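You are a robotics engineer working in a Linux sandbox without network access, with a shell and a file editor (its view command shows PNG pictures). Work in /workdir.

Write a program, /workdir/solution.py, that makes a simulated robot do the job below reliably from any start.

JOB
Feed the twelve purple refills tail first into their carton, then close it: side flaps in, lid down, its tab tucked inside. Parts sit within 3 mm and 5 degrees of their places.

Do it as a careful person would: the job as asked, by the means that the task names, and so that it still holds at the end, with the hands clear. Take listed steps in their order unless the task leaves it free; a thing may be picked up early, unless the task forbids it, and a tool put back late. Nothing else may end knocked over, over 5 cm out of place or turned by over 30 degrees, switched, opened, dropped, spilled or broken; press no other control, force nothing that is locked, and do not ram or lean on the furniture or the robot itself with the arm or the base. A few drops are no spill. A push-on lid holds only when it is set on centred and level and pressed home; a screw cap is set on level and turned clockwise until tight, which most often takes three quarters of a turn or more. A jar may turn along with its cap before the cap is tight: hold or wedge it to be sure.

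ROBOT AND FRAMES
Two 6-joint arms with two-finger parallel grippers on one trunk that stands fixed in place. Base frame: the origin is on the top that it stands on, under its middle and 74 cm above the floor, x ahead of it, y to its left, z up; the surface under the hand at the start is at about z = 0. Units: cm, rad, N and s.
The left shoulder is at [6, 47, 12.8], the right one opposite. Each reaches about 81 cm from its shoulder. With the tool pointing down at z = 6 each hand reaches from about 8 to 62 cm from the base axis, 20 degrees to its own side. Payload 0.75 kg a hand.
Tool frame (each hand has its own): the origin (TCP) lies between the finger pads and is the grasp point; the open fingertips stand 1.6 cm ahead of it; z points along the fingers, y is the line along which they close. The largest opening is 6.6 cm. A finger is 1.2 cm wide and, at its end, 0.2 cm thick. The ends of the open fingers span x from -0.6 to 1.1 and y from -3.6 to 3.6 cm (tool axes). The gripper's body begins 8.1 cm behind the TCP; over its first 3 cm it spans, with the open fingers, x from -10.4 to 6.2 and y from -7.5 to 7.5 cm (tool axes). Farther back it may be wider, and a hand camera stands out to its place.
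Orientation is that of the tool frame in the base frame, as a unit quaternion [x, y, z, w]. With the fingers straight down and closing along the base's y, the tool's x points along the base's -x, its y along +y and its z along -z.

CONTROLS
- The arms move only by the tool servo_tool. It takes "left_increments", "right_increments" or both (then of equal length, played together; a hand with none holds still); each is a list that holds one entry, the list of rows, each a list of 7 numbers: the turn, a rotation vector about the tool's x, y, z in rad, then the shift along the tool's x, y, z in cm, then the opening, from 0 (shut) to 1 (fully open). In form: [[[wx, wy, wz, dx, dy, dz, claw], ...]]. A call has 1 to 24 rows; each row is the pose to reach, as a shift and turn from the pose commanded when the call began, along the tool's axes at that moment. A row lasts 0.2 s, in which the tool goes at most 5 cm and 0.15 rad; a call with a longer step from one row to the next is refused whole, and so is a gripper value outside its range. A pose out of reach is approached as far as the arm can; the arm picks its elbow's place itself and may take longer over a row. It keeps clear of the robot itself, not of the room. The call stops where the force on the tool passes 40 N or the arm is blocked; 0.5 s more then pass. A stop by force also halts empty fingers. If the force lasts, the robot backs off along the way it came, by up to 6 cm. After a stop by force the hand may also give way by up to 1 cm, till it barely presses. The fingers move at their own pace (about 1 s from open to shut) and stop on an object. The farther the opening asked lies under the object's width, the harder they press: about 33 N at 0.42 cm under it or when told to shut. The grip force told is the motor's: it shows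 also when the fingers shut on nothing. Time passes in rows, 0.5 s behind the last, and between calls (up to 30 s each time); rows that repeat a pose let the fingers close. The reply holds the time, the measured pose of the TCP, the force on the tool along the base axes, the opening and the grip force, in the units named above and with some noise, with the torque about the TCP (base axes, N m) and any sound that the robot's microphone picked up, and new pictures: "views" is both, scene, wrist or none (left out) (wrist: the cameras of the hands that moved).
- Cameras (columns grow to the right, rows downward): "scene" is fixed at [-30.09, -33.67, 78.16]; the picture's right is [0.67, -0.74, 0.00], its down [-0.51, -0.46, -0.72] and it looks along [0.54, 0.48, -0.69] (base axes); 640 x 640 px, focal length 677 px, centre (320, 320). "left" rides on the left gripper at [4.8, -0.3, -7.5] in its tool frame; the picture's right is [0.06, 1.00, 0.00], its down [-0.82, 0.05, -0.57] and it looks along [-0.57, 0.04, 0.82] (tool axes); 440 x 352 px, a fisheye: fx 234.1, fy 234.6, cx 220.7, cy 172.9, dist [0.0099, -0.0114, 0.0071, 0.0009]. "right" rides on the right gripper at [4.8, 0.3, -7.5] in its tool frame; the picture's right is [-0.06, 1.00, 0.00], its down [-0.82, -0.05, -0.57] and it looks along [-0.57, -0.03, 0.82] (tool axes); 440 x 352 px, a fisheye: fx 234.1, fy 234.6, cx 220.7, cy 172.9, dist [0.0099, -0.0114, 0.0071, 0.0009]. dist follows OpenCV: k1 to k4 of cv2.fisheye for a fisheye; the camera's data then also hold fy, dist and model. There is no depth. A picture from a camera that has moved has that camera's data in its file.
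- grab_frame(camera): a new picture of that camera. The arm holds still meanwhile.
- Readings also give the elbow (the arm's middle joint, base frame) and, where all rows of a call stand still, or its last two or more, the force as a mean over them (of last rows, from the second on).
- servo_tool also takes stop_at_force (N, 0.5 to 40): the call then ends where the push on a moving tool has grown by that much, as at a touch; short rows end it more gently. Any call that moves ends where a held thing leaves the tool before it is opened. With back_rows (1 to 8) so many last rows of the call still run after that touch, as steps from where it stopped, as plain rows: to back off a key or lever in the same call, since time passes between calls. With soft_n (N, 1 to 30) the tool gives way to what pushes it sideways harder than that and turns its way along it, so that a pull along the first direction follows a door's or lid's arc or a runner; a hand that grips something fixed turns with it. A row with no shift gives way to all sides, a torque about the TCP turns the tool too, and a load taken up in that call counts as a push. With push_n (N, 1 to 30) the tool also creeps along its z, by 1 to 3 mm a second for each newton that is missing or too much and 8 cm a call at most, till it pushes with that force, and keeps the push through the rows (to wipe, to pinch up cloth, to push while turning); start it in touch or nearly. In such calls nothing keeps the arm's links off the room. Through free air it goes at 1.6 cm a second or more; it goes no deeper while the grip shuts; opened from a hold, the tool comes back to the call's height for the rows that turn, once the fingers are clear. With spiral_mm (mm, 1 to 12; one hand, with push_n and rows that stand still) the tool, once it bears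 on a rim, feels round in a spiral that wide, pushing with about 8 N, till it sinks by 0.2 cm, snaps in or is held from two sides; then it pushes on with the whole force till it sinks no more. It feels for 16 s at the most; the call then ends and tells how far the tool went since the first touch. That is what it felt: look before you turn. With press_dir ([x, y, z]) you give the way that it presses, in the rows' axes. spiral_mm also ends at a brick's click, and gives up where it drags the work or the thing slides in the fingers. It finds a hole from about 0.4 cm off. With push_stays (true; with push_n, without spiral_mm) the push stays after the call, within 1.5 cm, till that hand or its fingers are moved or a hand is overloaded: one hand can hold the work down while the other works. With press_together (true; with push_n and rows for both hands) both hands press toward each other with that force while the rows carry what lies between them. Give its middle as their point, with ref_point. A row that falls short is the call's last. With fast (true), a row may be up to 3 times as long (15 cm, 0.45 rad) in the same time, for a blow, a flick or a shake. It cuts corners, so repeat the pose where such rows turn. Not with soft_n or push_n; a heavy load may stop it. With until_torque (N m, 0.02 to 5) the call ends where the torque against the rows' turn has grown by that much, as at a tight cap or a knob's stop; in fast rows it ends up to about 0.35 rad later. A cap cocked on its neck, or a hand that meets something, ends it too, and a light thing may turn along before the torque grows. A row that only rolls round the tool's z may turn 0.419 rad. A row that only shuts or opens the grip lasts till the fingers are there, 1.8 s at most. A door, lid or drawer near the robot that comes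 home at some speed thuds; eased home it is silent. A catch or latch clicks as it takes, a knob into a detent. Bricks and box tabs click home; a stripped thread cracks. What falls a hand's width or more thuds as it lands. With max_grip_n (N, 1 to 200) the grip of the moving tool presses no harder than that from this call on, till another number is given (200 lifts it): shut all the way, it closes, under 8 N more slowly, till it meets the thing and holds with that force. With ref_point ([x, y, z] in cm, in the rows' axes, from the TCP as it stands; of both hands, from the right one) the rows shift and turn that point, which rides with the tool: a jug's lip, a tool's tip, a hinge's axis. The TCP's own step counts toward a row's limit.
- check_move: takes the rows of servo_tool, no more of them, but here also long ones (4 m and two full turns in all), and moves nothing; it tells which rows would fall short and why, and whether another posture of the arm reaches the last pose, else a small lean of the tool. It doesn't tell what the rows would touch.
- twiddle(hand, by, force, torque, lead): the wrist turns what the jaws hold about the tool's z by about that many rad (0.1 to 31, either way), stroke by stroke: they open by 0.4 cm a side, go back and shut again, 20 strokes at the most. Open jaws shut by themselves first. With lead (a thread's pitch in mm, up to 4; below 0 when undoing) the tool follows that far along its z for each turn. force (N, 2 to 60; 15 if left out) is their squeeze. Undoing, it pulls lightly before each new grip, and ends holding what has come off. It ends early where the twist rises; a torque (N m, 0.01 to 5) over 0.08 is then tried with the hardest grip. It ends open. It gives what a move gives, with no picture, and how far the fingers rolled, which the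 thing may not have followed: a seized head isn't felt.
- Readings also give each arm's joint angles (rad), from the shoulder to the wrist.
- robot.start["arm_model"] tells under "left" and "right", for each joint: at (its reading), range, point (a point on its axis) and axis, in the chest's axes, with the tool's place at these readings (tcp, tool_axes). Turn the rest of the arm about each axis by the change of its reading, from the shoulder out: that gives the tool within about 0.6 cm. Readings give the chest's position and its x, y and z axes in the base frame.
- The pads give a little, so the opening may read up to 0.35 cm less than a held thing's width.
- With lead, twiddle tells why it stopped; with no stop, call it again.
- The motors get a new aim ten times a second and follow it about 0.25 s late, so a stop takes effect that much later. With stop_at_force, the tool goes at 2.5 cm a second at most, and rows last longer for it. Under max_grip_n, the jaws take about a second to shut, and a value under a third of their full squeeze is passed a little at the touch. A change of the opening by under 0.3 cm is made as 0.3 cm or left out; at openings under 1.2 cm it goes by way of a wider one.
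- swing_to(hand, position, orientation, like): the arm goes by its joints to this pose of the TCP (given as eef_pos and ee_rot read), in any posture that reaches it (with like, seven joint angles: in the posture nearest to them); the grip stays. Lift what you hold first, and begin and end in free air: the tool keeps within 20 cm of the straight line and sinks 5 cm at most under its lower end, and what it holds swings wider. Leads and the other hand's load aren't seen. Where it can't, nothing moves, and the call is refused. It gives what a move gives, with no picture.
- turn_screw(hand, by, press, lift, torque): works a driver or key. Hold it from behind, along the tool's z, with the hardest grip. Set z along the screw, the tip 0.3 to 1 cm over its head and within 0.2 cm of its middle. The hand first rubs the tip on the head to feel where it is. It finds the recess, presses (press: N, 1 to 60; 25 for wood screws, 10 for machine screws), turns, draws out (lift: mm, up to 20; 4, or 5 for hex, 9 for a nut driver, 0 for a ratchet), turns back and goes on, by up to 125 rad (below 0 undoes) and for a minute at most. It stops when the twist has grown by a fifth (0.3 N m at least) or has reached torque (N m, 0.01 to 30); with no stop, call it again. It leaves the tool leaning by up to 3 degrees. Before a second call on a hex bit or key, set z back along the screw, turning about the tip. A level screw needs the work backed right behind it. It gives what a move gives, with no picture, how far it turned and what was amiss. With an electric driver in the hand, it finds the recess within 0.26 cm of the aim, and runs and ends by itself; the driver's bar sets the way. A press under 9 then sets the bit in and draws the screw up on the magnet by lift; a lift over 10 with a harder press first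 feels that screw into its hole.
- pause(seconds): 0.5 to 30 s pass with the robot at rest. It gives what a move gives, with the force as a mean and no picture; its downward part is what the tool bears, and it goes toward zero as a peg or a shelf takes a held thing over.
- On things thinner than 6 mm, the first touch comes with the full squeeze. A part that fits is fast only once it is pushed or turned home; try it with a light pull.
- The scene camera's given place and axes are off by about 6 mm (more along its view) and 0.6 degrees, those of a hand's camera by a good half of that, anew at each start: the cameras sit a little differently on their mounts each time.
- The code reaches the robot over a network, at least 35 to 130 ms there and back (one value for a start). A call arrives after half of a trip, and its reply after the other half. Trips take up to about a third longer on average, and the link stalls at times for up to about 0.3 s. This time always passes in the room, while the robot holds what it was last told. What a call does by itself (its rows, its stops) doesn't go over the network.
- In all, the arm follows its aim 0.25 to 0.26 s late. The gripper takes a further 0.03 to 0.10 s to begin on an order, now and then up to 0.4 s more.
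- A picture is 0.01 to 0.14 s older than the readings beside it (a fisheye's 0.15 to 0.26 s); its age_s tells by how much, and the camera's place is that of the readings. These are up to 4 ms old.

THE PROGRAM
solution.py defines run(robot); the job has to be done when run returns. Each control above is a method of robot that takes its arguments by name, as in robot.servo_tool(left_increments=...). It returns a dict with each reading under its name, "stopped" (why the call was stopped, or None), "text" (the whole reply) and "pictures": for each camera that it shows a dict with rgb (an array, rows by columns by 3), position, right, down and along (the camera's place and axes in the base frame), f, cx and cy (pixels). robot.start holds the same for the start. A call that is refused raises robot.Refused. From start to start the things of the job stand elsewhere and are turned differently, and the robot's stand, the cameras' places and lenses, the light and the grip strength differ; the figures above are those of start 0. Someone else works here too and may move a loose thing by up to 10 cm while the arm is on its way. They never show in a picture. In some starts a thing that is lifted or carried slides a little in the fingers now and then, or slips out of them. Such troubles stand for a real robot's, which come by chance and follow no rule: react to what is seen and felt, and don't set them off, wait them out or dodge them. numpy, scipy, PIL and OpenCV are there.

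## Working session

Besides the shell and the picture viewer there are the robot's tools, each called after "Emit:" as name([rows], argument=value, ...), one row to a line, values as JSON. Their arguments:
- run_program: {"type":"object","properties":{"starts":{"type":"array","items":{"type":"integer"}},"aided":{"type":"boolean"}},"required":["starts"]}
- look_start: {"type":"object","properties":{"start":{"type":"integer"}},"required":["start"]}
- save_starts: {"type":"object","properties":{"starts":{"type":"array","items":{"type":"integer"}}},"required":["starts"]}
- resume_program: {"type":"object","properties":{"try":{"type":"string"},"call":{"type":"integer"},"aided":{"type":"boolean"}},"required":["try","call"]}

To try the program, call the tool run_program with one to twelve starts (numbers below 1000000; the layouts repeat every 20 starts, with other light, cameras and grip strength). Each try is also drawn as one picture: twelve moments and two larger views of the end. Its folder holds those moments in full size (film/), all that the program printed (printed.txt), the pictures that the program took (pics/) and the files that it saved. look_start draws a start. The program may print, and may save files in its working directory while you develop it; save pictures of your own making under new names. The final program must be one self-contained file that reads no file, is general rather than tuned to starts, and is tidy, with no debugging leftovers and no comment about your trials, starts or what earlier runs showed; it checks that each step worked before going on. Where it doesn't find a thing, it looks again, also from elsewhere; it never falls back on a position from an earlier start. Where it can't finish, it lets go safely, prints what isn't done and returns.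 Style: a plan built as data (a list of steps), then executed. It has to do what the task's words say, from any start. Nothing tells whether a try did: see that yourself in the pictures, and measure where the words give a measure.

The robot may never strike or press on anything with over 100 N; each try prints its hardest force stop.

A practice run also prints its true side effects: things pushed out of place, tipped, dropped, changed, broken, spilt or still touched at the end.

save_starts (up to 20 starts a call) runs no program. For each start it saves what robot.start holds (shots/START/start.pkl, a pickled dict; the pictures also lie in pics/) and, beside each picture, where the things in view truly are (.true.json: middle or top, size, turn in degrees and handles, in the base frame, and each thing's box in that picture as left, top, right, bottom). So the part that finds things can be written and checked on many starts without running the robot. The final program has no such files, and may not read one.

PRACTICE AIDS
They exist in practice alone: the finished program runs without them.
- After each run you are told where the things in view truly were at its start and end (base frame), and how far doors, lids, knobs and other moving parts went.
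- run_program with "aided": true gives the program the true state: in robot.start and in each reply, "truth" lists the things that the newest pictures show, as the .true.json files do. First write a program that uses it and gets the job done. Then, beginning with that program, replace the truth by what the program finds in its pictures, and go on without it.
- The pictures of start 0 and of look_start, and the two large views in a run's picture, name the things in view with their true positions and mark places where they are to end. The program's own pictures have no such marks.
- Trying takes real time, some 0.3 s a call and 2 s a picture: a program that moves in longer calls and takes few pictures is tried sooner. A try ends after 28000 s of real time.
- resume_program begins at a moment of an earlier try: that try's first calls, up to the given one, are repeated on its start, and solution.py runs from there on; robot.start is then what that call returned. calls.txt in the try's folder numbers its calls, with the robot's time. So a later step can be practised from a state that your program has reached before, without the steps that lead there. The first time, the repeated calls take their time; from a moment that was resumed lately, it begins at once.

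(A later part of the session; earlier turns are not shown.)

```bash
cd /workdir && wc final_v2.py && cat final_v2.py | sed -n 1,330p
```

```text
 1063  5971 46394 final_v2.py
"""Feeds twelve refills into their carton and closes it.

All poses are given in the frame of the work board: its origin is on the table under the carton,
x points to the lid's hinge, y along the racks, z up. Lengths are in cm.
"""
import copy
from collections import namedtuple
from contextlib import suppress

import cv2
import numpy as np
from scipy.linalg import block_diag
from scipy.ndimage import map_coordinates
from scipy.spatial.distance import cdist
from scipy.spatial.transform import Rotation

# ---------------------------------------------------------------- geometry


def unit(v):
    return np.asarray(v, float) / np.linalg.norm(v)


def turn(rotvec):
    return cv2.Rodrigues(np.asarray(rotvec, float))[0]


def turn_of(R):
    return Rotation.from_matrix(R).as_rotvec()


def axes(z, x):
    z = unit(z)
    x = unit(np.asarray(x, float) - z * np.dot(x, z))
    return np.stack([x, np.cross(z, x), z], 1)


class Camera:
    """A pinhole or fisheye camera at position p with axes R (right, down, along)."""

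    def __init__(self, picture):
        self.rgb = picture["rgb"]
        self.p = np.array(picture["position"], float)
        self.R = axes(picture["along"], picture["right"])
        self.f = np.array([picture["f"], picture.get("fy", picture["f"])], float)
        self.c = np.array([picture["cx"], picture["cy"]], float)
        self.k = np.array(picture["dist"], float) if picture.get("model") == "fisheye" else None

    def at(self, p, R):
        other = copy.copy(self)
        other.p, other.R = p, R
        return other

    def nudged(self, step):
        return self.at(self.p + step[:3], turn(step[3:]) @ self.R)

    def _bulge(self, angle):
        return np.polyval([*self.k[::-1], 1], angle * angle)

    def project(self, points):
        q = (np.asarray(points, float) - self.p) @ self.R
        if self.k is None:
            return q[..., :2] / q[..., 2:] * self.f + self.c
        r = np.linalg.norm(q[..., :2], axis=-1, keepdims=True) + 1e-12
        angle = np.arctan2(r, q[..., 2:])
        return q[..., :2] / r * angle * self._bulge(angle) * self.f + self.c

    def rays(self, pixels):
        m = (np.asarray(pixels, float) - self.c) / self.f
        if self.k is None:
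            d = np.concatenate([m, np.ones_like(m[..., :1])], -1)
        else:
            r = np.linalg.norm(m, axis=-1, keepdims=True) + 1e-12
            angle = r
            for _ in range(5):
                angle = r / self._bulge(angle)
            d = np.concatenate([m / r * np.sin(angle), np.cos(angle)], -1)
        return d @ self.R.T / np.linalg.norm(d, axis=-1, keepdims=True)

    def normals(self, points, tangents):
        """Pixels of points on edges, the edges' normals there, and their pixels per cm."""
        uv = self.project(points)
        t = (self.project(points + 0.02 * tangents) - uv) / 0.02
        scale = np.linalg.norm(t, axis=1) + 1e-9
        return uv, np.stack([-t[:, 1], t[:, 0]], 1) / scale[:, None], scale

    def slopes(self, points, normals):
        """How far points move along their normals in the picture as the camera is nudged."""
        uv = self.project(points)
        return np.stack([((self.nudged(e * 1e-4).project(points) - uv) * normals).sum(1) / 1e-4
                         for e in np.eye(6)], 1)


def sample(image, uv):
    return map_coordinates(image, [uv[..., 1], uv[..., 0]], order=1, mode="nearest")


def blurred(image, sigma=0.7):
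    return cv2.GaussianBlur(image.astype(np.float32), (0, 0), sigma)


def warmth(rgb):
    """Red less blue: high on wood, low on the mat."""
    image = blurred(rgb)
    return image[..., 0] - image[..., 2]


def steepest_rise(image, uv, normals, reach):
    """Offset along each normal of the steepest rise of the image, and its height."""
    s = np.arange(-reach - 1, reach + 1.01, 0.5)
    profile = sample(image, uv[:, None] + s[None, :, None] * normals[:, None])
    rise, s = profile[:, 4:] - profile[:, :-4], s[2:-2]
    j = np.clip((rise * (1 - 0.3 * (s / reach) ** 2)).argmax(1), 1, len(s) - 2)
    a, b, c = (rise[np.arange(len(j)), j + i] for i in (-1, 0, 1))
    return s[j] + 0.5 * np.clip(0.5 * (a - c) / np.minimum(a - 2 * b + c, -1e-6), -1, 1), b


def robust_step(slopes, offsets, scale, stiffness, strain):
    """The step that explains the offsets, outliers aside, against a prior already off by strain."""
    step = np.zeros(slopes.shape[1])
    for _ in range(8):
        w = 1 / (1 + ((offsets - slopes @ step) / scale) ** 2)
        step = np.linalg.solve(slopes.T @ (slopes * w[:, None]) + stiffness,
                               slopes.T @ (w * offsets) - stiffness @ strain)
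    return step, offsets - slopes @ step


# ---------------------------------------------------------------- the work board

RIM, HALF_X = 20.1, 2.27                   # the carton's mouth
LID, TAB = 4.1, 1.3                        # lengths from the creases
LENGTH = 18.0                              # of a refill
RACK, SLOT_FOOT = 6.02, 1.3                # a rack's top, and the floor of its slots
SLOTS = [(x, side * y) for y in (22.5, 18.0, 13.5) for x in (-4.0, 4.0) for side in (1, -1)]

# The mat, the carton's holder and the four racks, as pairs of opposite corners.
BLOCKS = np.array([((-8.37, -26.86, 0.829), (8.37, 26.86, 0.83)),
                   ((-3.83, -4.22, 0.83), (3.83, 4.22, 6.97))]
                  + [((x - 1.62, y - 7.21, 0.83), (x + 1.62, y + 7.21, RACK))
                     for x in (-4, 4) for y in (-18, 18)])
CARTON = [((-2.5, -2.85, 6), (2.5, 2.85, 20.2)), ((-2.1, -3.7, 20), (2.3, 3.7, 22)),
          ((2, -2.8, 20), (3.4, 2.8, 22.5)), ((3, -2.8, 21.5), (5.3, 2.8, 25))]
EDGE_NOISE = 1.5                           # px, allowing for errors that neighbours share
EDGE_BIAS = 0.48                           # px by which wood bleeds into the mat


def block_edges(step):
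    """Points along all edges of the blocks, their directions and their blocks' numbers."""
    rows = []
    for i, (low, high) in enumerate(BLOCKS):
        for a in range(3):
            u, v = (a + 1) % 3, (a + 2) % 3
            n = max(1, int((high[a] - low[a]) / step))
            for pu in (low[u], high[u]):
                for pv in (low[v], high[v]):
                    part = np.zeros((n, 7))
                    part[:, a] = low[a] + (high[a] - low[a]) * (np.arange(n) + 0.5) / n
                    part[:, u], part[:, v], part[:, 3 + a], part[:, 6] = pu, pv, 1, i
                    rows.append(part)
    rows = np.concatenate(rows)
    return rows[:, :3], rows[:, 3:6], rows[:, 6].astype(int)


EDGES = block_edges(0.6)


def first_hit(origin, rays, boxes):
    """The number of the box that each ray meets first (-1: none), and the distance."""
    d = np.where(abs(rays) < 1e-9, 1e-9, rays)[:, None, :]
    a, b = (boxes[None, :, 0] - origin) / d, (boxes[None, :, 1] - origin) / d
    near, far = np.minimum(a, b).max(-1), np.maximum(a, b).min(-1)
    t = np.where((near < far) & (near > 0), near, 1e3)
    return np.where(t.min(1) < 1e3, t.argmin(1), -1), t.min(1)


def solids(slots):
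    """The blocks and all that stands on them and may hide them."""
    refills = [((x - 0.3, y - 1.45, 6), (x + 0.3, y + 1.45, 19.4)) for x, y in slots]
    return np.concatenate([BLOCKS, np.array(CARTON + refills, float)])


def outline(camera, slots, free):
    """Edge points at which wood borders on the mat in this view, with normals toward the wood."""
    points, tangents, block = EDGES
    low, high = BLOCKS[block, 0], BLOCKS[block, 1]
    facing = ((points <= low + 1e-6) & (camera.p < low)) | ((points >= high - 1e-6) & (camera.p > high))
    uv, n, scale = camera.normals(points, tangents)
    keep = np.where(block == 0, points[:, 2] >= high[:, 2] - 1e-6, facing.sum(1) == 1)
    keep &= ((points - camera.p) @ camera.R[:, 2] > 1) & (scale > 0.6)
    keep &= ((uv > 4) & (uv < np.array(free.shape[::-1]) - 5)).all(1) & (sample(free, uv) > 0.5)
    points, uv, n, block, facing = points[keep], uv[keep], n[keep], block[keep], facing[keep]
    ahead, behind = (first_hit(camera.p, camera.rays(uv + s * n), solids(slots))[0] for s in (2.5, -2.5))
    keep = (ahead == 0) != (behind == 0)
    keep &= np.where(ahead == 0, behind, ahead) == np.where(block == 0, -1, block)
    n = n * np.where(ahead == 0, -1, 1)[:, None]
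    inward = camera.rays(uv + 2 * n)
    beside = camera.p + inward * first_hit(camera.p, inward, BLOCKS)[1][:, None]
    keep &= (block == 0) | ((abs(beside - points) * facing).sum(1) < 0.01)
    return points[keep], uv[keep], n[keep]


def contrast(image, free, uv, normals, gap):
    """Mean rise of the image across many candidate outlines at once."""
    def pick(source, q):
        return source[np.clip(q[..., 1] + 0.5, 0, source.shape[0] - 1).astype(int),
                      np.clip(q[..., 0] + 0.5, 0, source.shape[1] - 1).astype(int)]
    rise = pick(image, uv + gap * normals) - pick(image, uv - gap * normals)
    limit = 0.5 * np.ptp(np.percentile(image, [10, 90]))
    return (np.clip(rise, -limit, limit) * pick(free, uv)).mean(-1)


def aim(camera, slots, free, span):
    """Turns the camera, by up to span degrees about each axis, onto the board's outline."""
    points, uv, n = (a[::2] for a in outline(camera, slots, np.ones_like(free)))
    if len(points) < 20:
        return camera
    steps = np.radians(np.arange(-span, span + 0.01, 1.0))
    grid = np.array([(a, b, c) for a in steps for b in steps for c in steps[::2]])
    flow = np.stack([(camera.nudged(np.r_[0, 0, 0, camera.R @ e * 0.02]).project(points) - uv) / 0.02
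                     for e in np.eye(3)], -1)
    score = contrast(blurred(warmth(camera.rgb), 1.5), free, uv + np.einsum("nij,gj->gni", flow, grid), n, 3)
    return camera.nudged(np.r_[0, 0, 0, camera.R @ grid[score.argmax()]])


def fit_board(camera, slots, free, prior, stiffness):
    """The camera laid onto the outline, the share of it that matches, and how firmly it holds."""
    image = warmth(camera.rgb)
    for reach in (8, 5, 3, 2, 2, 2):
        points, uv, n = outline(camera, slots, free)
        if len(points) < 40:
            return camera, 0.0, None
        offset, rise = steepest_rise(image, uv, n, reach)
        good = rise > max(2.0, 0.25 * np.percentile(rise, 75))
        strain = np.r_[camera.p - prior.p, turn_of(camera.R @ prior.R.T)]
        slopes = camera.slopes(points[good], n[good])
        step, rest = robust_step(slopes, offset[good] - EDGE_BIAS, max(0.5, reach / 4), stiffness, strain)
        camera = camera.nudged(step)
    slopes = slopes[abs(rest) < 0.7]
    return camera, len(slopes) / len(points), slopes.T @ slopes


def find_board(camera, slots, known=None):
    """The scene camera placed in the board's frame, or None. Known is where it was placed last."""
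    free = np.ones(camera.rgb.shape[:2], np.float32)
    image = blurred(warmth(camera.rgb), 2.5)
    middle = np.array([24.0, 0, 0])
    shifts = np.array([(x, y, 0) for x in np.arange(-16, 16.1) for y in np.arange(-20, 20.1)])
    guesses = []
    for yaw in np.radians(np.arange(-30, 31, 3)):
        R = turn([0, 0, yaw])
        view = camera.at(R.T @ (camera.p - middle), R.T @ camera.R)
        points, _, n = (a[::2] for a in outline(view, slots, free))
        if len(points) > 20:
            score = contrast(image, free, view.project(points + (shifts @ R)[:, None]), n, 4)
            guesses.append((score.max(), view.at(view.p - shifts[score.argmax()] @ R, view.R)))
    views = [view for _, view in sorted(guesses, key=lambda guess: -guess[0])[:3]]
    if known is not None:
        views.append(camera.at(known.p, known.R))
    fits = [fit_board(view, slots, free, view, np.diag([0.1] * 3 + [30.0] * 3)) for view in views]
    view, match, _ = max(fits, key=lambda fit: fit[1], default=(None, 0, None))
    return view if match > 0.45 else None


def board_frame(camera, view):
    """The board's origin and axes in the base frame, from one camera placed in both frames."""
    R = camera.R @ view.R.T
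    origin = camera.p - R @ view.p
    ray = unit(origin - camera.p)
    return origin - ray * origin[2] / ray[2], turn([0, 0, turn_of(R)[2]])


def colours(camera, points):
    """The picture's colours at a grid of points."""
    uv = camera.project(points).astype(np.float32)
    return cv2.remap(blurred(camera.rgb, 0.6), uv[..., 0], uv[..., 1], cv2.INTER_LINEAR)


def swing_of(view, head, up):
    """The turn about x by which a refill hangs out of line, from its stripes; None where none shows."""
    angles = np.radians(np.arange(-15, 15.01, 0.25))
    down, across = np.meshgrid(np.arange(5, 17, 0.15), np.arange(-2.2, 2.21, 0.1), indexing="ij")
    stripes = []
    for angle in angles:
        u = turn([angle, 0, 0]) @ up
        face = np.log(colours(view, head - down[..., None] * u + across[..., None] * np.cross(u, [1, 0, 0])) + 8)
        stripes.append(abs(np.median(np.diff(face, axis=1), axis=0)).sum() / 3)
    return angles[np.argmax(stripes)] if max(stripes) > 1.4 else None


def at_rim(x, y):
    return np.stack(np.broadcast_arrays(x, y, RIM), -1)


def patch(camera, xs, ys):
    """The colour of a rectangle at the height of the rim, relative to that of the mat."""
    here, mat = (np.median(colours(camera, at_rim(np.linspace(*x, 8)[:, None], np.linspace(*y, 8))), axis=(0, 1))
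                 for x, y in ((xs, ys), ((-0.5, 0.5), (4.8, 5.5))))
    return (here + 1) / (mat + 1)


def lid_angle(camera):
    """How far the lid stands open, in degrees. Seen from above, a raised lid widens from its hinge."""
    if patch(camera, (-1, 1.5), (-2, 1)).mean() < 1.7:
        return 90.0
    x = np.arange(-1.5, 2.1, 0.06)
    start, slope = (a.reshape(-1, 1) for a in np.meshgrid(np.arange(1.3, 3.2, 0.02), np.arange(-0.1, 0.6, 0.005)))
    y = start + slope * (HALF_X - x)
    width = widening = 0
    for side in (1, -1):
        inner, outer = (np.sqrt(colours(camera, at_rim(x, side * (y + gap)))) for gap in (-0.06, 0.06))
        best = np.linalg.norm((outer - inner).mean(1), axis=-1).argmax()
        width, widening = width + start[best, 0], widening + slope[best, 0]
    return np.degrees(np.arctan2(widening * (camera.p[2] - RIM), width + widening * (HALF_X - camera.p[0])))


def flap_shows(camera, side):
    """Whether, seen from above, plain card lies beside the mouth where the bluish mat should show."""
    red, _, blue = patch(camera, (0.6, 1.4), (3.25 * side, 3.5 * side))
    return red > 1.14 * blue

# ---------------------------------------------------------------- the arms

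OPENING = 6.6
# A finger's outline as its hand's camera sees it, wide open, in the tool frame.
FINGER = np.array([[1.852, 5.299, -3.171], [0.858, 3.332, 1.637], [-0.105, 3.286, 1.532], [-2.067, 3.772, -4.5]])
TIP = np.array([-0.1, 0, 1.55])            # the lowest corner of the shut fingers
POSTURE = [0.8, -0.4, 0, 2.0, 0.5, 0.9, 2.3]
DEAD_BAND = np.array([4, 8, 5.5, 3.5, 3.5, 3.5]) * 1e-3   # rad that a joint trails its aim by friction
SAG = 1.0                  # by which a hand hangs under its aim
```

```bash
cd /workdir && sed -n 330,700p final_v2.py
```

```text
class Trouble(Exception):
    """A step could not be done."""


class Dropped(Trouble):
    """The refill has left the fingers."""


def fit_fingers(given, brightness):
    """A hand camera laid onto the outline of its open fingers, and the share of the worse one that matches."""
    points, tangents = [], []
    for side in (1, -1):
        corners = FINGER * [1, side, 1]
        for i, (first, last, count) in enumerate([(0.05, 0.92, 14), (0.25, 0.75, 5), (0.04, 0.95, 24)]):
            edge = corners[i + 1] - corners[i]
            points += [corners[i] + t * edge for t in np.linspace(first, last, count)]
            tangents += [side * unit(edge)] * count
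    points, tangents = np.array(points), np.array(tangents)
    stiffness = np.diag(1 / np.array([0.9, 0.9, 1.2, 0.0105, 0.0105, 0.0105]) ** 2)
    strain = np.zeros(6)
    for reach in (20, 12, 6, 3, 2):
        camera = given.nudged(strain)
        uv, n, _ = camera.normals(points, tangents)
        offset, rise = steepest_rise(np.sqrt(brightness), uv, n, reach)
        good = rise > 0.3 * np.median(rise)
        step, rest = robust_step(camera.slopes(points[good], n[good]), offset[good],
                                 max(0.5, reach / 5), stiffness, strain)
        strain = strain + step
    good[good] = abs(rest) < 0.7
    return given.nudged(strain), good.reshape(2, -1).mean(1).min()


def past_fingers(mount, width):
    """1 where a hand's camera sees past its own fingers, else 0."""
    height, breadth = mount.rgb.shape[:2]
    free = np.ones((height, breadth), np.uint8)
    for side, far in ((1, breadth + 50), (-1, -50)):
        a, b, c, d = (FINGER - [0, (OPENING - width) / 2, 0]) * [1, side, 1]
        uv = mount.project([a, (a + b) / 2, b, c, d, d + 0.45 * (d - c)])
        corners = np.vstack([[far, uv[0, 1] - 12], uv[0] - [0, 10], uv[1:],
                             [uv[-1, 0], height + 50], [far, height + 50]])
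        cv2.fillPoly(free, [np.round(corners).astype(np.int32)], 0)
    return cv2.erode(free, np.ones((9, 9), np.uint8)).astype(np.float32)


class Offsets:
    """How far a hand truly is from its readings (a shift and a turn, base frame).

    This is a smooth function of the hand's pose, learnt from all its pictures as a Gaussian
    process. The board may drift meanwhile; its age counts how far it may have done so.
    """

    SPREAD = np.diag(np.array([1.2, 1.2, 1.2, 0.05, 0.05, 0.05]) ** 2)
    DRIFT = np.diag(np.array([0.01, 0.01, 0, 0, 0, 0.0002]) ** 2)

    def __init__(self):
        self.seen, self.firmness, self.pull = np.zeros((0, 13)), [], []
        self.weights, self.gain = np.zeros(0), np.zeros((0, 0))

    @staticmethod
    def key(p, R, age):
        return np.r_[p / 40, R.ravel() / 1.8, age][None]

    def kernel(self, a, b):
        d = cdist(a[:, :12], b[:, :12])
        smooth = 1 + np.exp(-d * d / 2) + 0.003 * np.exp(-3 * d)
        return np.kron(smooth, self.SPREAD) + np.kron(np.minimum.outer(a[:, 12], b[:, 12]), self.DRIFT)

    def mean(self, key):
        return self.kernel(key, self.seen) @ self.weights

    def doubt(self, key):
        k = self.kernel(key, self.seen)
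        return self.kernel(key, key) - k @ self.gain @ k.T

    def learn(self, key, offset, firmness):
        """Takes in the offset that a picture gave when weighed against what was known."""
        self.pull.append(firmness @ offset + np.linalg.solve(self.doubt(key), offset - self.mean(key)))
        self.firmness.append(firmness)
        self.seen = np.vstack([self.seen, key])
        firm = block_diag(*self.firmness)
        inverse = np.linalg.inv(np.eye(len(firm)) + firm @ self.kernel(self.seen, self.seen))
        self.weights, self.gain = inverse @ np.concatenate(self.pull), inverse @ firm


class Arm:
    """One arm, steered in the board's frame. Its camera tells how far the readings are off."""

    def __init__(self, cell, name):
        self.cell, self.name = cell, name
        self.side = 1 if name == "left" else -1
        start = cell.robot.start
        self.model = {key: np.array(value) for key, value in start["arm_model"][name].items()}
        camera, (p, R) = Camera(start["pictures"][name]), self.reading()
        self.given = self.mount = camera.at(R.T @ (camera.p - p), R.T @ camera.R)
        self.brightest = blurred(camera.rgb).mean(2)
        self.offsets = Offsets()
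        self.aim, self.slack, self.opening = self.reading(), np.zeros(6), OPENING
        self.meant = None          # where the last move led, had nothing held the tool back
        self.load = None

    def reading(self):
        state = self.cell.state
        return (np.array(state[self.name + "_eef_pos"], float),
                Rotation.from_quat(state[self.name + "_ee_rot"]).as_matrix())

    def width(self):
        return self.cell.state[self.name + "_grip_width"]

    def joints(self):
        return np.array(self.cell.state[self.name + "_joint angles"], float)

    def pose(self):
        """Where the tool truly is on the board."""
        p, R = self.reading()
        offset = self.offsets.mean(Offsets.key(p, R, self.cell.age))
        return self.cell.axes.T @ (p + offset[:3] - self.cell.origin), self.cell.axes.T @ turn(offset[3:]) @ R

    def as_read(self, p, R):
        """What the readings are where the tool truly is at this pose on the board."""
        true = read = self.cell.origin + self.cell.axes @ p, self.cell.axes @ R
        for _ in range(3):
            offset = self.offsets.mean(Offsets.key(*read, self.cell.age))
            read = true[0] - offset[:3], turn(-offset[3:]) @ true[1]
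        return read

    def tilted(self, tilt, roll=0.0):
        """Fingers closing along x, leaning by tilt toward this arm, their ends swung to +x by roll."""
        s, c = np.sin(np.radians(tilt)), np.cos(np.radians(tilt))
        return turn([0, -np.radians(roll), 0]) @ axes([0, -self.side * s, -c], [0, -self.side * c, s])

    def jacobian(self, joints):
        model, R, t, lines = self.model, np.eye(3), np.zeros(3), []
        for axis, point, angle in zip(model["axis"], model["point"], joints - model["at"]):
            lines.append((R @ axis, R @ point + t))
            step = turn(axis * angle)
            t, R = t + R @ (point - step @ point), R @ step
        tcp = R @ model["tcp"] + t
        return np.array([np.r_[np.cross(a, tcp - o), a] for a, o in lines if a.any()]).T

    def aims(self, start, way, speed, least=1):
        """Aims that lead the tool from start (as read) along the way, each joint's friction allowed for."""
        joints = self.joints()
        driven = self.model["axis"].any(1)
        p, R = start
        lead, lead_turn, slack = self.aim[0] - p, self.aim[1] @ R.T, self.slack
        for goal, goal_R in (self.as_read(*pose) for pose in way):
            step = np.r_[goal - p, turn_of(goal_R @ R.T)]
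            count = max(least, int(max(np.linalg.norm(step[:3]) / speed, np.linalg.norm(step[3:]) / 0.1)) + 1)
            for _ in range(count):
                p, R = p + step[:3] / count, turn(step[3:] / count) @ R
                J = self.jacobian(joints)
                change = np.linalg.lstsq(J, step / count, rcond=1e-4)[0]
                joints[driven] += change
                slack = np.where(abs(change) * count > 0.001, DEAD_BAND * np.sign(change), slack)
                extra = J @ (slack - self.slack)
                yield p + lead + extra[:3], turn(extra[3:]) @ lead_turn @ R, slack

    def play(self, aims, openings=None, **options):
        """Sends the aims, with an opening in cm for each; False where card sliding off a finger cut that short."""
        steps = list(zip(aims, openings or [self.opening] * len(aims)))
        for i in range(0, len(steps), 24):
            p0, R0 = self.aim
            part = steps[i:i + 24]
            rows = [np.r_[turn_of(R0.T @ R), R0.T @ (p - p0), opening / OPENING].tolist() for (p, R, _), opening in part]
            stopped = self.cell.call("servo_tool", **{self.name + "_increments": [rows]}, **options)["stopped"]
            (p, R, self.slack), self.opening = part[-1]
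            self.aim = self.reading() if stopped else (p, R)
            if stopped:
                self.meant = self.pose()
                if "held thing" not in stopped:
                    raise Trouble(stopped)
                if self.load is not None:
                    raise Dropped("the refill has slipped out")
                arm = self.cell.arms["left" if "left hand" in stopped else "right"]
                arm.aim = p, R = arm.reading()
                arm.play([(p + [0, 0, SAG], R, arm.slack)] * 2)
                return False
        return True

    def move(self, *way, speed=2.5, opening=None, **options):
        """Goes through the poses (position, axes) at speed cm a row."""
        if opening is not None:
            self.opening = opening
        aims = list(self.aims(self.reading(), way, speed))
        self.meant = way[-1]
        if not self.play(aims + aims[-1:], **options):
            self.move(way[-1], speed=speed)

    def glide(self, pose, opening=0.0, pressing=False, **options):
        """Goes slowly to the pose, the opening in step. A pressing tool does not make up for its lag."""
        aims = list(self.aims(self.as_read(*self.meant) if pressing else self.reading(), [pose], 1.0, 6))
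        openings = np.linspace(self.opening, opening, len(aims) + 1)[1:].tolist()
        self.meant = pose
        if not self.play(aims + aims[-1:], openings + [opening], **options):
            self.move(pose, speed=0.5)

    def miss(self, pose):
        """How far the tool is from the pose, in cm, a turn counted at 15 cm from it."""
        p, R = self.pose()
        return max(np.linalg.norm(p - pose[0]), 15 * np.linalg.norm(turn_of(pose[1] @ R.T)))

    def settle(self, pose, within=0.12, tries=3):
        for _ in range(tries):
            if self.miss(pose) < within:
                break
            self.move(pose, speed=1.5)
        self.meant = pose

    def creep(self, point, goal):
        """Edges a point of the tool frame to an x and y by shoulder and elbow, which slip least."""
        for _ in range(16):
            p, R = self.pose()
            gap = goal - (p + R @ point)[:2]
            if abs(gap).max() < 0.07:
                break
            J = self.jacobian(self.joints())[:, [0, 2]]
            motion = self.cell.axes.T @ (J[:3] + np.cross(J[3:].T, self.reading()[1] @ point).T)
            change = np.linalg.solve(motion[:2], gap)
            change = np.where(abs(change) > 0.001, np.clip(change, -0.003, 0.003), 0)
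            slack = self.slack.copy()
            slack[[0, 2]] = np.where(change, DEAD_BAND[[0, 2]] * np.sign(change), slack[[0, 2]])
            step = J @ (change + 0.3 * (slack - self.slack)[[0, 2]])
            self.play([(self.aim[0] + step[:3], turn(step[3:]) @ self.aim[1], slack)] * 2)

    def grip(self, opening, rows=4, **options):
        self.opening = opening
        self.play([(*self.aim, self.slack)] * rows, **options)

    def swing(self, pose):
        p, R = self.as_read(*pose)
        self.cell.call("swing_to", hand=self.name, position=p.tolist(), like=POSTURE,
                       orientation=Rotation.from_matrix(R).as_quat().tolist())
        self.cell.call("pause", seconds=1)
        self.aim, self.slack = (p, R), np.zeros(6)

    def calibrate(self):
        """Finds how the camera sits on the hand. Only the fingers stay dark in all pictures."""
        self.brightest = np.maximum(self.brightest, blurred(self.camera().rgb).mean(2))
        self.mount, match = fit_fingers(self.given, self.brightest)
        if match < 0.7:
            raise Trouble(f"the {self.name} hand's camera does not make out its fingers")

    def camera(self):
        """A new picture, placed on the board by the readings."""
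        p, R = self.pose()
        return Camera(self.cell.picture(self.name)).at(p + R @ self.mount.p, R @ self.mount.R)

    def locate(self):
        """Corrects the readings by a picture of the board; returns the camera, or None."""
        cell, guess = self.cell, self.camera()
        p, R = self.reading()
        key, free = Offsets.key(p, R, cell.age), past_fingers(self.mount, self.width())
        to_nudge = np.kron(np.eye(2), cell.axes.T)
        to_nudge[:3, 3:] = cell.axes.T @ np.cross(np.eye(3), R @ self.mount.p).T
        doubt = to_nudge @ self.offsets.doubt(key) @ to_nudge.T
        span = min(9, int(np.degrees(3 * np.sqrt(doubt.diagonal()[3:].max()))))
        start = aim(guess, cell.slots, free, span) if span > 1 else guess
        camera, match, firmness = fit_board(start, cell.slots, free, guess, EDGE_NOISE ** 2 * np.linalg.inv(doubt))
        if match < 0.6:
            return None
        true_R = cell.axes @ camera.R @ self.mount.R.T
        offset = np.r_[cell.origin + cell.axes @ camera.p - true_R @ self.mount.p - p, turn_of(true_R @ R.T)]
        self.offsets.learn(key, offset, to_nudge.T @ firmness @ to_nudge / EDGE_NOISE ** 2)
        cell.age += 1
        return camera

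    def look(self):
        """Like locate, for places where the hand must not go on unless it has seen the board."""
        camera = self.locate() or self.locate()
        if camera is None:
            raise Trouble(f"the {self.name} hand's camera does not find the board")
        return camera


class Cell:
    """The robot, its newest readings and what is known of the board."""

    def __init__(self, robot):
        self.robot, self.state = robot, dict(robot.start)
        self.origin, self.axes, self.view = np.zeros(3), np.eye(3), None
        self.slots, self.age = list(SLOTS), 0
        self.arms = {name: Arm(self, name) for name in ("left", "right")}

    def call(self, control, **arguments):
        reply = getattr(self.robot, control)(**arguments)
        self.state.update(reply)
        return reply

    def picture(self, camera):
        return self.call("grab_frame", camera=camera)["pictures"][camera]

    def survey(self):
        """A new scene picture placed in the board's frame, which follows the board where that has moved."""
        camera, known = Camera(self.picture("scene")), self.view
        view = find_board(camera, self.slots, known)
        if view is None:
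            return known and camera.at(known.p, known.R)
        ends = np.array([[0, 22, 6], [0, -22, 6]])
        moved = known is not None and abs(view.project(ends) - known.project(ends)).max() > 2.5
        if known is None or moved:
            self.view, (self.origin, self.axes) = view, board_frame(camera, view)
        if moved:
            self.age += 2500
            raise Trouble("the board has moved")
        return view


# ---------------------------------------------------------------- getting ready

STEEP, FLAT = 40, 68       # degrees by which the fingers lean from straight down


def steep(arm, x, y, z):
    """A pose with y counted toward the arm's own side."""
    return np.array([x, y * arm.side, z], float), arm.tilted(STEEP)


def park(arm):
    arm.move(steep(arm, 0, 25, 29), opening=OPENING)


def find_work(cell, attempt):
    if cell.survey() is None:
        for arm in cell.arms.values():
            arm.move((np.array([30 - 6 * attempt, arm.side * (26 + 6 * attempt), 36]), arm.pose()[1]))
        raise Trouble("the board is not in view")


def take_posture(cell, attempt):
    """Brings each hand over its own racks, in the posture in which it works."""
    for arm in cell.arms.values():
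        p, R = arm.pose()
        arm.move((np.array([8, arm.side * max(22, abs(p[1])), 33]), R))
    for arm in cell.arms.values():
        view = steep(arm, 0, 20 - 3 * attempt, 30 + attempt)
        arm.swing(view)
        arm.calibrate()
        arm.locate()
        arm.settle(view, 0.3)
        arm.look()
    for arm in cell.arms.values():
        park(arm)


def learn_offsets(cell, attempt, hand):
    """Looks at the board from where the hand will let a refill go, and from where it will hold one up."""
    arm = cell.arms[hand]
    arm.move(steep(arm, 0, 10, 29), steep(arm, -1, -1, 27))
    arm.look()
    arm.move(steep(arm, -1, -1, 38.5))
    arm.look()
    park(arm)


# ---------------------------------------------------------------- the refills

GRASP = 18.0               # the height at which a refill is taken from its rack
CARRY = 22.8               # the height at which a refill's tail travels
LEAN = 2.1                 # degrees by which a refill is set down leaning toward the hinge


class Load:
    """A refill that hangs by its head in an arm's fingers: its tail and its axis in the tool frame."""

    def __init__(self, arm, slot):
        self.arm, self.slot = arm, slot
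        p, R = arm.pose()
        self.tail = R.T @ (np.array([*slot, SLOT_FOOT]) - p) * [1, 0, 1]
```

```bash
cd /workdir && sed -n 700,1063p final_v2.py
```

```text
        self.tail = R.T @ (np.array([*slot, SLOT_FOOT]) - p) * [1, 0, 1]
        self.up = unit(R[2] * [1, 0, 1])

    def where(self):
        p, R = self.arm.pose()
        return p + R @ self.tail, R @ self.up

    def pose(self, tail, lean=0.0):
        R = turn([0, np.radians(lean), 0]) @ axes([0, 0, 1], [0, 1, 0]) @ axes(self.up, self.arm.tilted(STEEP)[1]).T
        return np.asarray(tail, float) - R @ self.tail, R

    def bring(self, goal, within, tries, speed, lean=0.0):
        for _ in range(tries):
            tail, up = self.where()
            if (abs(tail - goal) < within).all() and abs(up[:2] - [np.radians(lean), 0]).max() < 0.011:
                break
            self.arm.move(self.pose(goal, lean), speed=speed)

    def inspect(self, view):
        """Checks in a scene picture that the refill is there and hangs as it was taken."""
        tail, up = self.where()
        angle = swing_of(view, tail + LENGTH * up, up)
        if angle is None and self.arm.width() < 0.08:
            raise Dropped("the fingers hold no refill")
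        if angle is not None and abs(angle) > np.radians(3.5):
            swung = turn(self.arm.pose()[1][0] * [0, angle, 0])
            self.tail, self.up = swung @ self.tail, swung @ self.up
            raise Trouble("the refill has swung in the fingers")


def pick(arm):
    """Draws the outermost refill on the arm's side out of its rack."""
    slot = next((slot for slot in arm.cell.slots if slot[1] * arm.side > 0), None)
    if slot is None:
        raise Trouble("no refill is left in the racks on this side")
    x, y = slot[0], abs(slot[1])
    over, head = steep(arm, x, y + 0.6, 22.3), steep(arm, x, y + 0.6, GRASP)
    arm.move(steep(arm, x, y, 26), over, opening=2.6)
    arm.cell.survey()
    arm.look()
    arm.settle(over, 0.3, 1)
    arm.move(head, speed=1.2)
    arm.settle(head, 0.15, 2)
    arm.look()
    arm.grip(0, 5)
    arm.load = Load(arm, slot)
    arm.cell.slots.remove(slot)
    p, R = arm.pose()
    arm.move((p + [0, 0, 6], R), speed=1.2)


def enter(load, x, y):
    """Carries the refill over the flap, and dips its tail into the mouth at x and y."""
    arm = load.arm
    here = load.where()[0]
    arm.move(load.pose([*here[:2], CARRY]))
    arm.move(load.pose([x, np.clip(here[1], -7, 7), CARRY]), load.pose([x, y, CARRY]))
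    arm.move(load.pose([x, y, RIM + 1.4]), speed=1)
    view = arm.cell.survey()
    arm.look()
    load.inspect(view)
    load.bring([x, y, RIM + 0.8], [0.15, 0.2, 0.6], 6, 1)
    arm.move(load.pose([x, y, RIM - 1.8]), speed=0.5)
    if load.where()[0][2] > RIM - 1.1:
        arm.move(load.pose(load.where()[0] - [0, 0, 0.8]), speed=0.5)
    if load.where()[0][2] > RIM - 1.0:
        raise Trouble("the refill's tail has caught at the mouth")


def lower(load, x, y, height):
    """Slides the refill down in front of the others, and sets its tail over x and y."""
    arm = load.arm
    mouth, low, out = load.where()[0][0], max(x - 0.4, -2.1), np.sign(y)
    middle = mouth + (low - mouth) * (0.5 if low < mouth else 0.3)
    arm.move(load.pose([mouth, 0.9 * out, 17]), load.pose([middle, 1.05 * out, 14], 0.5),
             load.pose([low, 1.1 * out, 8], 1.3), load.pose([low, 1.1 * out, height + 0.9], LEAN), speed=0.8)
    arm.locate()
    load.bring([max(x - 0.25, -2.1), 1.1 * out, height], [0.25, 0.2, 0.3], 3, 0.4, LEAN)
    if load.where()[0][2] > height + 1:
        raise Trouble("the refill does not slide down")
    arm.creep(load.tail, [x, y])


def let_go(arm, tight):
    """Opens a little and draws off. A refill that a tight place holds up is taken again and pushed down."""
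    arm.load = None
    arm.grip(0.8)
    p, R = arm.pose()
    if tight:
        arm.grip(0)
        arm.move((p - [0, 0, 0.9], R), speed=0.5)
        arm.grip(0.8)
    arm.move((p + [0, 0, 2.5], R), speed=1)
    arm.move(steep(arm, 0.3, 0, 26), opening=5.3)
    arm.locate()
    arm.move(steep(arm, 0, 12, 27))


def feed(cell, attempt, hand, mouth, place, height):
    """One refill from its rack to its place, which is in the row across from the hand."""
    arm = cell.arms[hand]
    for other in cell.arms.values():
        if other is not arm and abs(other.pose()[0][1]) < 22:
            park(other)
    try:
        if arm.load is None:
            pick(arm)
        enter(arm.load, max(mouth - 0.3 * attempt, -1.8), -0.6 * arm.side)
    except Dropped:
        cell.slots.insert(0, arm.load.slot)
        arm.load = None
        raise
    with suppress(Dropped):        # from here on, it can only fall into the carton
        lower(arm.load, place, -1.22 * arm.side, height)
    let_go(arm, tight=place < -1.9)


# ---------------------------------------------------------------- the closure

PINCH = 4.45               # the opening that stands the tab upright under the lid


def fingertip(arm, R, x, y, height, opening):
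    """The pose that has the front finger's lowest corner at x and y, and that high over the rim."""
    across = R[:, 1] * np.sign(R[0, 1])
    return np.array([x, y * arm.side, RIM + height]) + across * opening / 2 - R @ TIP, R


def flat(arm, x, y, height, opening=0.0, twist=10):
    """Fingers that come from the side, twisted so that the back one is the higher."""
    return fingertip(arm, arm.tilted(FLAT) @ turn([0, 0, np.radians(twist) * arm.side]), x, y, height, opening)


def astride(arm, x, height, opening, roll):
    """Fingers astride the lid, rolled so that the back one reaches down to the carton's wall."""
    return fingertip(arm, arm.tilted(STEEP, -roll), x, 0, height, opening)


def stand_by(arm):
    arm.move((np.array([0, 14 * arm.side, 27]), arm.tilted(FLAT)), opening=OPENING)


def view_from_above(arm):
    arm.move(steep(arm, 0, -1, 27), opening=OPENING)
    return arm.look()


def fold_flap(cell, attempt, hand, x, opening, twist):
    """Sweeps the flap on the hand's side inward with the front finger, which stays on it."""
    arm = cell.arms[hand]
    stand_by(arm)
    cell.survey()
    arm.look()
    arm.move(flat(arm, -3, 6, 2, OPENING, twist))
    arm.locate()
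    outside, under, bent, down = (flat(arm, x, y, height, opening, twist)
                                  for y, height in ((5.2, 0.55), (3.6, 0.6), (2.3, 1.3), (1.4, 0.55)))
    arm.move(outside, opening=opening)
    arm.locate()
    arm.settle(outside)
    arm.move(under, bent, speed=0.5)
    arm.move(down, speed=0.5)
    arm.locate()
    arm.settle(down)
    if np.linalg.norm(arm.pose()[0] - down[0]) > 0.7:
        raise Trouble("the finger has not got onto the flap")


def meet_lid(arm):
    """Comes from behind the half-shut lid and leans on it."""
    arm.move(flat(arm, 1.9, 4, 3.4), opening=0)
    arm.move(flat(arm, 1.7, 1.2, 3.3))
    arm.settle(flat(arm, 1.7, 1.2, 3.3))
    arm.glide(flat(arm, 0.1, 1.2, 2.3), pressing=True)


def lid_under(arm):
    """The angle, in degrees, of a lid that leans against the arm's fingertips."""
    p, R = arm.pose()
    x, _, z = p + R @ TIP
    return np.degrees(np.arctan2(z - RIM - 0.33, 2.65 - x))


def press_lid(arm, depth):
    """Presses until the lid lies flat, and takes the hand away."""
    for extra in (0, 0.5, 1):
        arm.glide(flat(arm, -1.2, 1.2, depth - extra), pressing=True)
        if lid_under(arm) < 1.8:
            break
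    arm.glide(flat(arm, -1.2, 1.2, 3), pressing=True)
    stand_by(arm)


def lower_lid(cell, attempt):
    """The left hand's back finger draws the lid over the flaps; the right hand then presses it flat."""
    left, right = cell.arms.values()
    for x, opening, twist in ((-0.6, 4.0, 20), (-0.7, 3.0, 24), (-0.9, 2.1, 24)):
        left.glide(flat(left, x, 1.4, 0.55, opening, twist), opening)
    right.move(flat(right, -0.9, 2.8, 0.9), speed=0.5)
    right.move(flat(right, -0.9, 5, 1.5), speed=1)
    meet_lid(right)
    left.move(flat(left, -0.9, 3, 0.8, 2.8, 24), opening=2.8, speed=0.5)
    left.move(flat(left, -1.2, 5.5, 1.2, 2.8, 24), speed=1)
    right.glide(flat(right, -0.7, 1.2, 1.4), pressing=True)
    press_lid(right, 0.1)
    left.move(steep(left, 0, 7, 27))
    camera = view_from_above(left)
    if lid_angle(camera) > 62 or flap_shows(camera, 1) or flap_shows(camera, -1):
        raise Trouble("the lid does not lie over both flaps")


def hold_lid(arm, height):
    """Holds the lid ajar under the fingertips."""
    arm.move(flat(arm, -3, 6, 3.4, OPENING), opening=OPENING)
    arm.locate()
    meet_lid(arm)
    arm.glide(flat(arm, -0.8, 1.2, height), pressing=True)
    arm.locate()
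    arm.settle(flat(arm, -0.8, 1.2, height))


def pinch_tab(arm, holder, overlap):
    """Squeezes gently from the tab's edge to the back wall, while the holder lets the crease rise.

    The front finger reaches down past a straight tab's edge by overlap, so that its pad takes it.
    """
    above = astride(arm, -3.65, 3.8, OPENING, 15)
    arm.move((above[0] + [0, 4 * arm.side, 0.6], above[1]))
    arm.locate()
    arm.move(above)
    arm.locate()
    arm.settle(above)
    lid = np.radians(lid_under(holder))
    height = np.clip(LID * np.sin(lid) + TAB * np.sin(lid - 0.21) - overlap, 0.5, 1.3)
    beside = astride(arm, -3.55, height, OPENING, 15)
    arm.move(beside, speed=0.8)
    arm.locate()
    arm.settle(beside)
    arm.glide(astride(arm, -2.85, height - 0.15, 5.4, 15), 5.4, pressing=True, max_grip_n=5)
    arm.glide(astride(arm, -2.3, 0.6, PINCH, 13), PINCH, pressing=True)
    for _ in range(4):
        if arm.width() > PINCH + 0.3 and lid_under(holder) < 28:
            p, R = holder.pose()
            holder.move((p + [0, 0, 0.3], R), speed=0.3)
            arm.grip(PINCH, 6)
    if arm.width() > PINCH + 0.3:
        raise Trouble("the tab does not fold")
    arm.glide(astride(arm, -2.1, 0.35, PINCH, 11), PINCH, max_grip_n=1.5)


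def sink_tab(arm, pincher):
    """Lowers the lid until the pinched tab has entered behind the front wall; the pinch then lets go."""
    if lid_under(arm) > 31:
        raise Trouble("the lid stands too high to be pressed")
    arm.glide(flat(arm, -1.0, 1.2, 0.3))
    if lid_under(arm) > 14:
        pincher.grip(PINCH + 0.32)
        arm.glide(flat(arm, -1.0, 1.2, 0), pressing=True)
    if lid_under(arm) > 16:
        raise Trouble("the lid does not go down")
    pincher.glide(astride(pincher, -2.5, 1.5, 5.4, 12), 5.4, pressing=True)
    pincher.move(steep(pincher, 0, 4, 26), opening=OPENING, max_grip_n=200)


def tuck_tab(cell, attempt):
    """The right hand holds the lid ajar, the left pinches the tab under, and the right presses both home."""
    left, right = cell.arms.values()
    height, overlap = (1.4, 0.5) if attempt % 4 == 0 else (1.5, 0.9)     # a tab that was bent before hangs lower
    tucked = attempt > 0 and lid_angle(view_from_above(left)) < 10
    left.move(steep(left, 0, 12, 28), opening=OPENING)
    cell.survey()
    hold_lid(right, height)
    if not tucked:
        pinch_tab(left, right, overlap)
        sink_tab(right, left)
    press_lid(right, -0.3)
    cell.call("pause", seconds=2)
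    if lid_angle(view_from_above(left)) > 4:
        raise Trouble("the lid does not stay down, so its tab is not home")


def clear_hands(cell, attempt):
    for arm in cell.arms.values():
        park(arm)


# ---------------------------------------------------------------- the plan

Step = namedtuple("Step", "words action arguments tries")

# The carton fills from the hinge forward, the two rows taking turns to go first.
# Each refill: the hand, the x at which it enters, the x of its tail, and the height it is let go at.
REFILLS = [(("left", "right", "right", "left")[n % 4], min(-0.2, 0.22 - 0.17 * n),
            min(1.0, 1.15 - 0.59 * (n // 2) - 0.2 * (n % 2)), 5.6 if n < 4 else 5.1) for n in range(12)]

PLAN = [
    Step("find the board", find_work, (), 4),
    Step("bring the hands over the racks", take_posture, (), 3),
    Step("sight the carton with the left hand", learn_offsets, ("left",), 3),
    Step("sight the carton with the right hand", learn_offsets, ("right",), 3),
    *(Step(f"feed refill {n + 1}", feed, refill, 5) for n, refill in enumerate(REFILLS)),
    Step("fold in the right flap", fold_flap, ("right", -0.9, 0.0, 10), 3),
    Step("fold in the left flap", fold_flap, ("left", -0.6, OPENING, 16), 3),
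    Step("bring the lid down", lower_lid, (), 1),
    Step("tuck in the tab", tuck_tab, (), 8),
    Step("clear the hands", clear_hands, (), 2),
]


def withdraw(arm):
    """Lifts the hand straight up, clear of the work; an empty hand first loosens its fingers."""
    p, R = arm.pose()
    if arm.load is None:
        arm.grip(min(OPENING, arm.width() + 1), max_grip_n=200)
        lifted = p + [0, 0, max(0.0, 27 - p[2])]
        arm.move((lifted, R), (lifted + [0, 5 * arm.side * (abs(p[1]) < 10), 0], R), speed=1)
    else:
        arm.move((p + [0, 0, max(0.0, CARRY - arm.load.where()[0][2])], R), speed=1)


def put_back(arm):
    """Stands the refill in hand in its rack again. The fingers open only once its tail is in the slot."""
    load = arm.load
    here, (x, y) = load.where()[0], load.slot
    arm.move(*(load.pose([*spot, CARRY]) for spot in ((-1, here[1]), (-1, 7 * arm.side), (x, y))))
    for dx, dy in ((0, 0), (0, 0.3), (0, -0.3), (0.2, 0), (-0.2, 0), (0, 0.6), (0, -0.6)):
        arm.move(load.pose([x + dx, y + dy, RACK + 3]), speed=1.2)
        arm.locate()
        load.bring([x + dx, y + dy, RACK + 0.7], [0.1, 0.12, 0.4], 6, 0.6)
        arm.move(load.pose([x + dx, y + dy, RACK - 1.5]), speed=0.4)
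        if load.where()[0][2] < RACK - 0.8:
            arm.move(load.pose([x, y, SLOT_FOOT + 0.5]), speed=0.5)
            arm.load = None
            break
    withdraw(arm)


def carry_out(cell, step):
    """Tries a step until it has worked; False where it never does."""
    for attempt in range(step.tries):
        try:
            step.action(cell, attempt, *step.arguments)
            return True
        except (Trouble, cell.robot.Refused) as trouble:
            print(f"{step.words}: {trouble}")
        for arm in reversed(cell.arms.values()):
            if arm.name in step.arguments or not step.arguments:
                with suppress(Trouble, cell.robot.Refused):
                    withdraw(arm)
    return False


def run(robot):
    cell = Cell(robot)
    for number, step in enumerate(PLAN):
        if not carry_out(cell, step):
            for arm in cell.arms.values():
                with suppress(Trouble, robot.Refused):
                    withdraw(arm)
                    if arm.load is not None:
                        put_back(arm)
            print("Not done:", "; ".join(left.words for left in PLAN[number:]))
            return
    print("Done: twelve refills are in the carton, and it is closed.")
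```

```bash
cd /workdir && cp solution.py sol_exp150.py && cp final_v2.py solution.py && python3 an4.py 150 2>&1 | tail -70; cat an4.py; wc -l src/*.py
```

```text
1384 r=stan123-1+0(011000000001) r=righ123-1+0(000000000000) l=left122-1-2 lg101-1+0 lg73-1+0 rf72-1+0 lg59-1+0 lg43-1+0 rso39-1+0 lso40-1+2 r=brin40-1+2 rf37-1+0 rf29-1+0 lf29-1+0 lf29-1+0 rf17-1+0 rf10-0+0 rf8-0+0 lleave7-1+0 rpress0-0+0
6000 r=stan125-1+0(120000000000) r=righ125-1+0 l=left124-1-3 lg100-1+0(5443322110) lg75-1+0 rf76-2-2 lg59-1+0 lg45-1+0 rso44-1+0 lso39-1+1(4333221) r=brin39-1+1 rf39-1+1 rf31-1+0 lf31-1+0(33221) lf31-1+0 rf20-1+0 rf12-1+0 rf8-1+0 lleave7-1+0 rpress0-1+0
6021 r=stan124-1+0(011000000000) r=righ124-1+0 l=left123-1+0(000000000000) lg101-1+0(655444332221) lg72-1+0 rf71-1+0 lg59-1+0 lg36-1+0 rso37-1+0 lso45-1+1 r=brin45-1+1 rf38-1+1 rf31-1+1 lf30-1+1(6433221) lf30-0+0 rf21-1+0 rf15-1+0 rf8-1+0 lleave8-1+0 rpress8-1+0
6042 r=stan125-0+0(220000000000) r=righ125-0+0 l=left124-0-2 lg100-0-1 lg69-0-1 rf70-0+0 lg57-0+0 lg38-1+0 rso39-1+0 lso40-1+0 r=brin40-1+0 rf40-1+0 rf29-1+0 lf31-1+0 lf31-0+0 rf22-0+0 rf10-0-1 rf8-0+0 lleave8-1+0 rpress0-0+0
6063 r=stan124-0+0(000000000000) r=righ124-0+0 l=left123-0-2 lg99-1+0(76654433222) lg73-1+0(66554433221) rf74-1-3(76654433222) lg55-1-3 lg40-2+0 rso39-2+0 lso42-1+1 r=brin42-1+1 rf39-1+0 rf27-1+0(7654433221) lf28-1+0(5433221) lf28-0+0 rf23-1+0 rf12-0+0 rf8-0+0 lleave8-1+0 rpress8-0+0
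Traceback (most recent call last):
  File "/workdir/an4.py", line 3, in <module>
    L=open(d+'/ob.txt').read().splitlines(); k=[i for i,l in enumerate(L) if '== stand' in l]
      ~~~~^^^^^^^^^^^^^
FileNotFoundError: [Errno 2] No such file or directory: 'runs/150_start6085/ob.txt'
import sys,glob,re
for d in sorted(sum([glob.glob(f'runs/{a}_start*') for a in sys.argv[1:]],[])):
    L=open(d+'/ob.txt').read().splitlines(); k=[i for i,l in enumerate(L) if '== stand' in l]
    out=[]; prev=None
    for l in L[k[0] if k else 0:]:
        m=re.search(r'^\d+ (\w) (.*?) F\[.*lid(-?\d+).* (c\S+) L(\d*)',l)
        if not m: continue
        tag=m[1]+m[2].replace('== ','=').replace('fold in the ','').replace('fingers','f').replace('glide','g').replace('slide_off','so')[:5]
        s=m[5]; top=max(s[2:] or '0')
        out.append(f'{tag}{m[3]}{m[4][1:]}'+(f'({s})' if s and top!=prev else '')); prev=top if s else prev
        if 'press' in l: break
    print(d[14:],' '.join(out))
   126 src/a_geo.py
   193 src/b_board.py
   324 src/c2_arm.py
   318 src/c_arm.py
   426 src/d_job.py
    54 src/e10.py
    17 src/e11.py
    42 src/e12.py
    19 src/e13.py
    58 src/e14.py
    59 src/e15.py
     9 src/e16.py
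    17 src/e17.py
    18 src/e18.py
    12 src/e19.py
    16 src/e20.py
    15 src/e21.py
    19 src/e22.py
    58 src/e23.py
    85 src/e24.py
    23 src/e25.py
    22 src/e26.py
    13 src/e27.py
    79 src/e28.py
    10 src/e29.py
     1 src/e30.py
     9 src/e31.py
     1 src/e32.py
    16 src/e33.py
    16 src/e34.py
    45 src/e35.py
    56 src/e36.py
    34 src/e37.py
    17 src/e38.py
    14 src/e39.py
    56 src/e40.py
    66 src/e41.py
    22 src/e42.py
    21 src/e43.py
    23 src/e44.py
    10 src/e45.py
    28 src/e46.py
    56 src/e47.py
    22 src/e48.py
    23 src/e49.py
    45 src/e5.py
    55 src/e50.py
    14 src/e51.py
    46 src/e52.py
    32 src/e53.py
    12 src/e54.py
    21 src/e55.py
    67 src/e56.py
     7 src/e57.py
    85 src/e58.py
    15 src/e59.py
    19 src/e60.py
   127 src/e61.py
    25 src/e62.py
     1 src/e62a.py
    21 src/e63.py
    70 src/e64.py
    77 src/e65.py
    86 src/e66.py
    95 src/e67.py
    94 src/e68.py
    15 src/e69.py
    29 src/e7.py
    88 src/e70.py
   108 src/e71.py
   108 src/e72.py
    29 src/e73.py
     7 src/e74.py
    18 src/e75.py
    99 src/e76.py
    19 src/e77.py
   136 src/e78.py
    27 src/e79.py
    34 src/e8.py
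   112 src/e80.py
    99 src/e81.py
    99 src/e82.py
   107 src/e83.py
    16 src/e84.py
    15 src/e85.py
    21 src/e86.py
    25 src/e87.py
    26 src/e88.py
    27 src/e89.py
    19 src/e9.py
     2 src/e90.py
    37 src/e91.py
    29 src/e92.py
    78 src/e93.py
    74 src/e94.py
    49 src/f1_ready.py
   159 src/f2_fill.py
   110 src/f3_comb.py
   193 src/f4_close.py
    82 src/f5_plan.py
     1 src/s_state.py
    34 src/y_close.py
    20 src/y_fill.py
    26 src/y_fine.py
    11 src/y_lean.py
    29 src/y_ob.py
    20 src/y_up.py
    21 src/y_watch.py
   145 src/z2.py
   114 src/z_dbg.py
  6099 total
```

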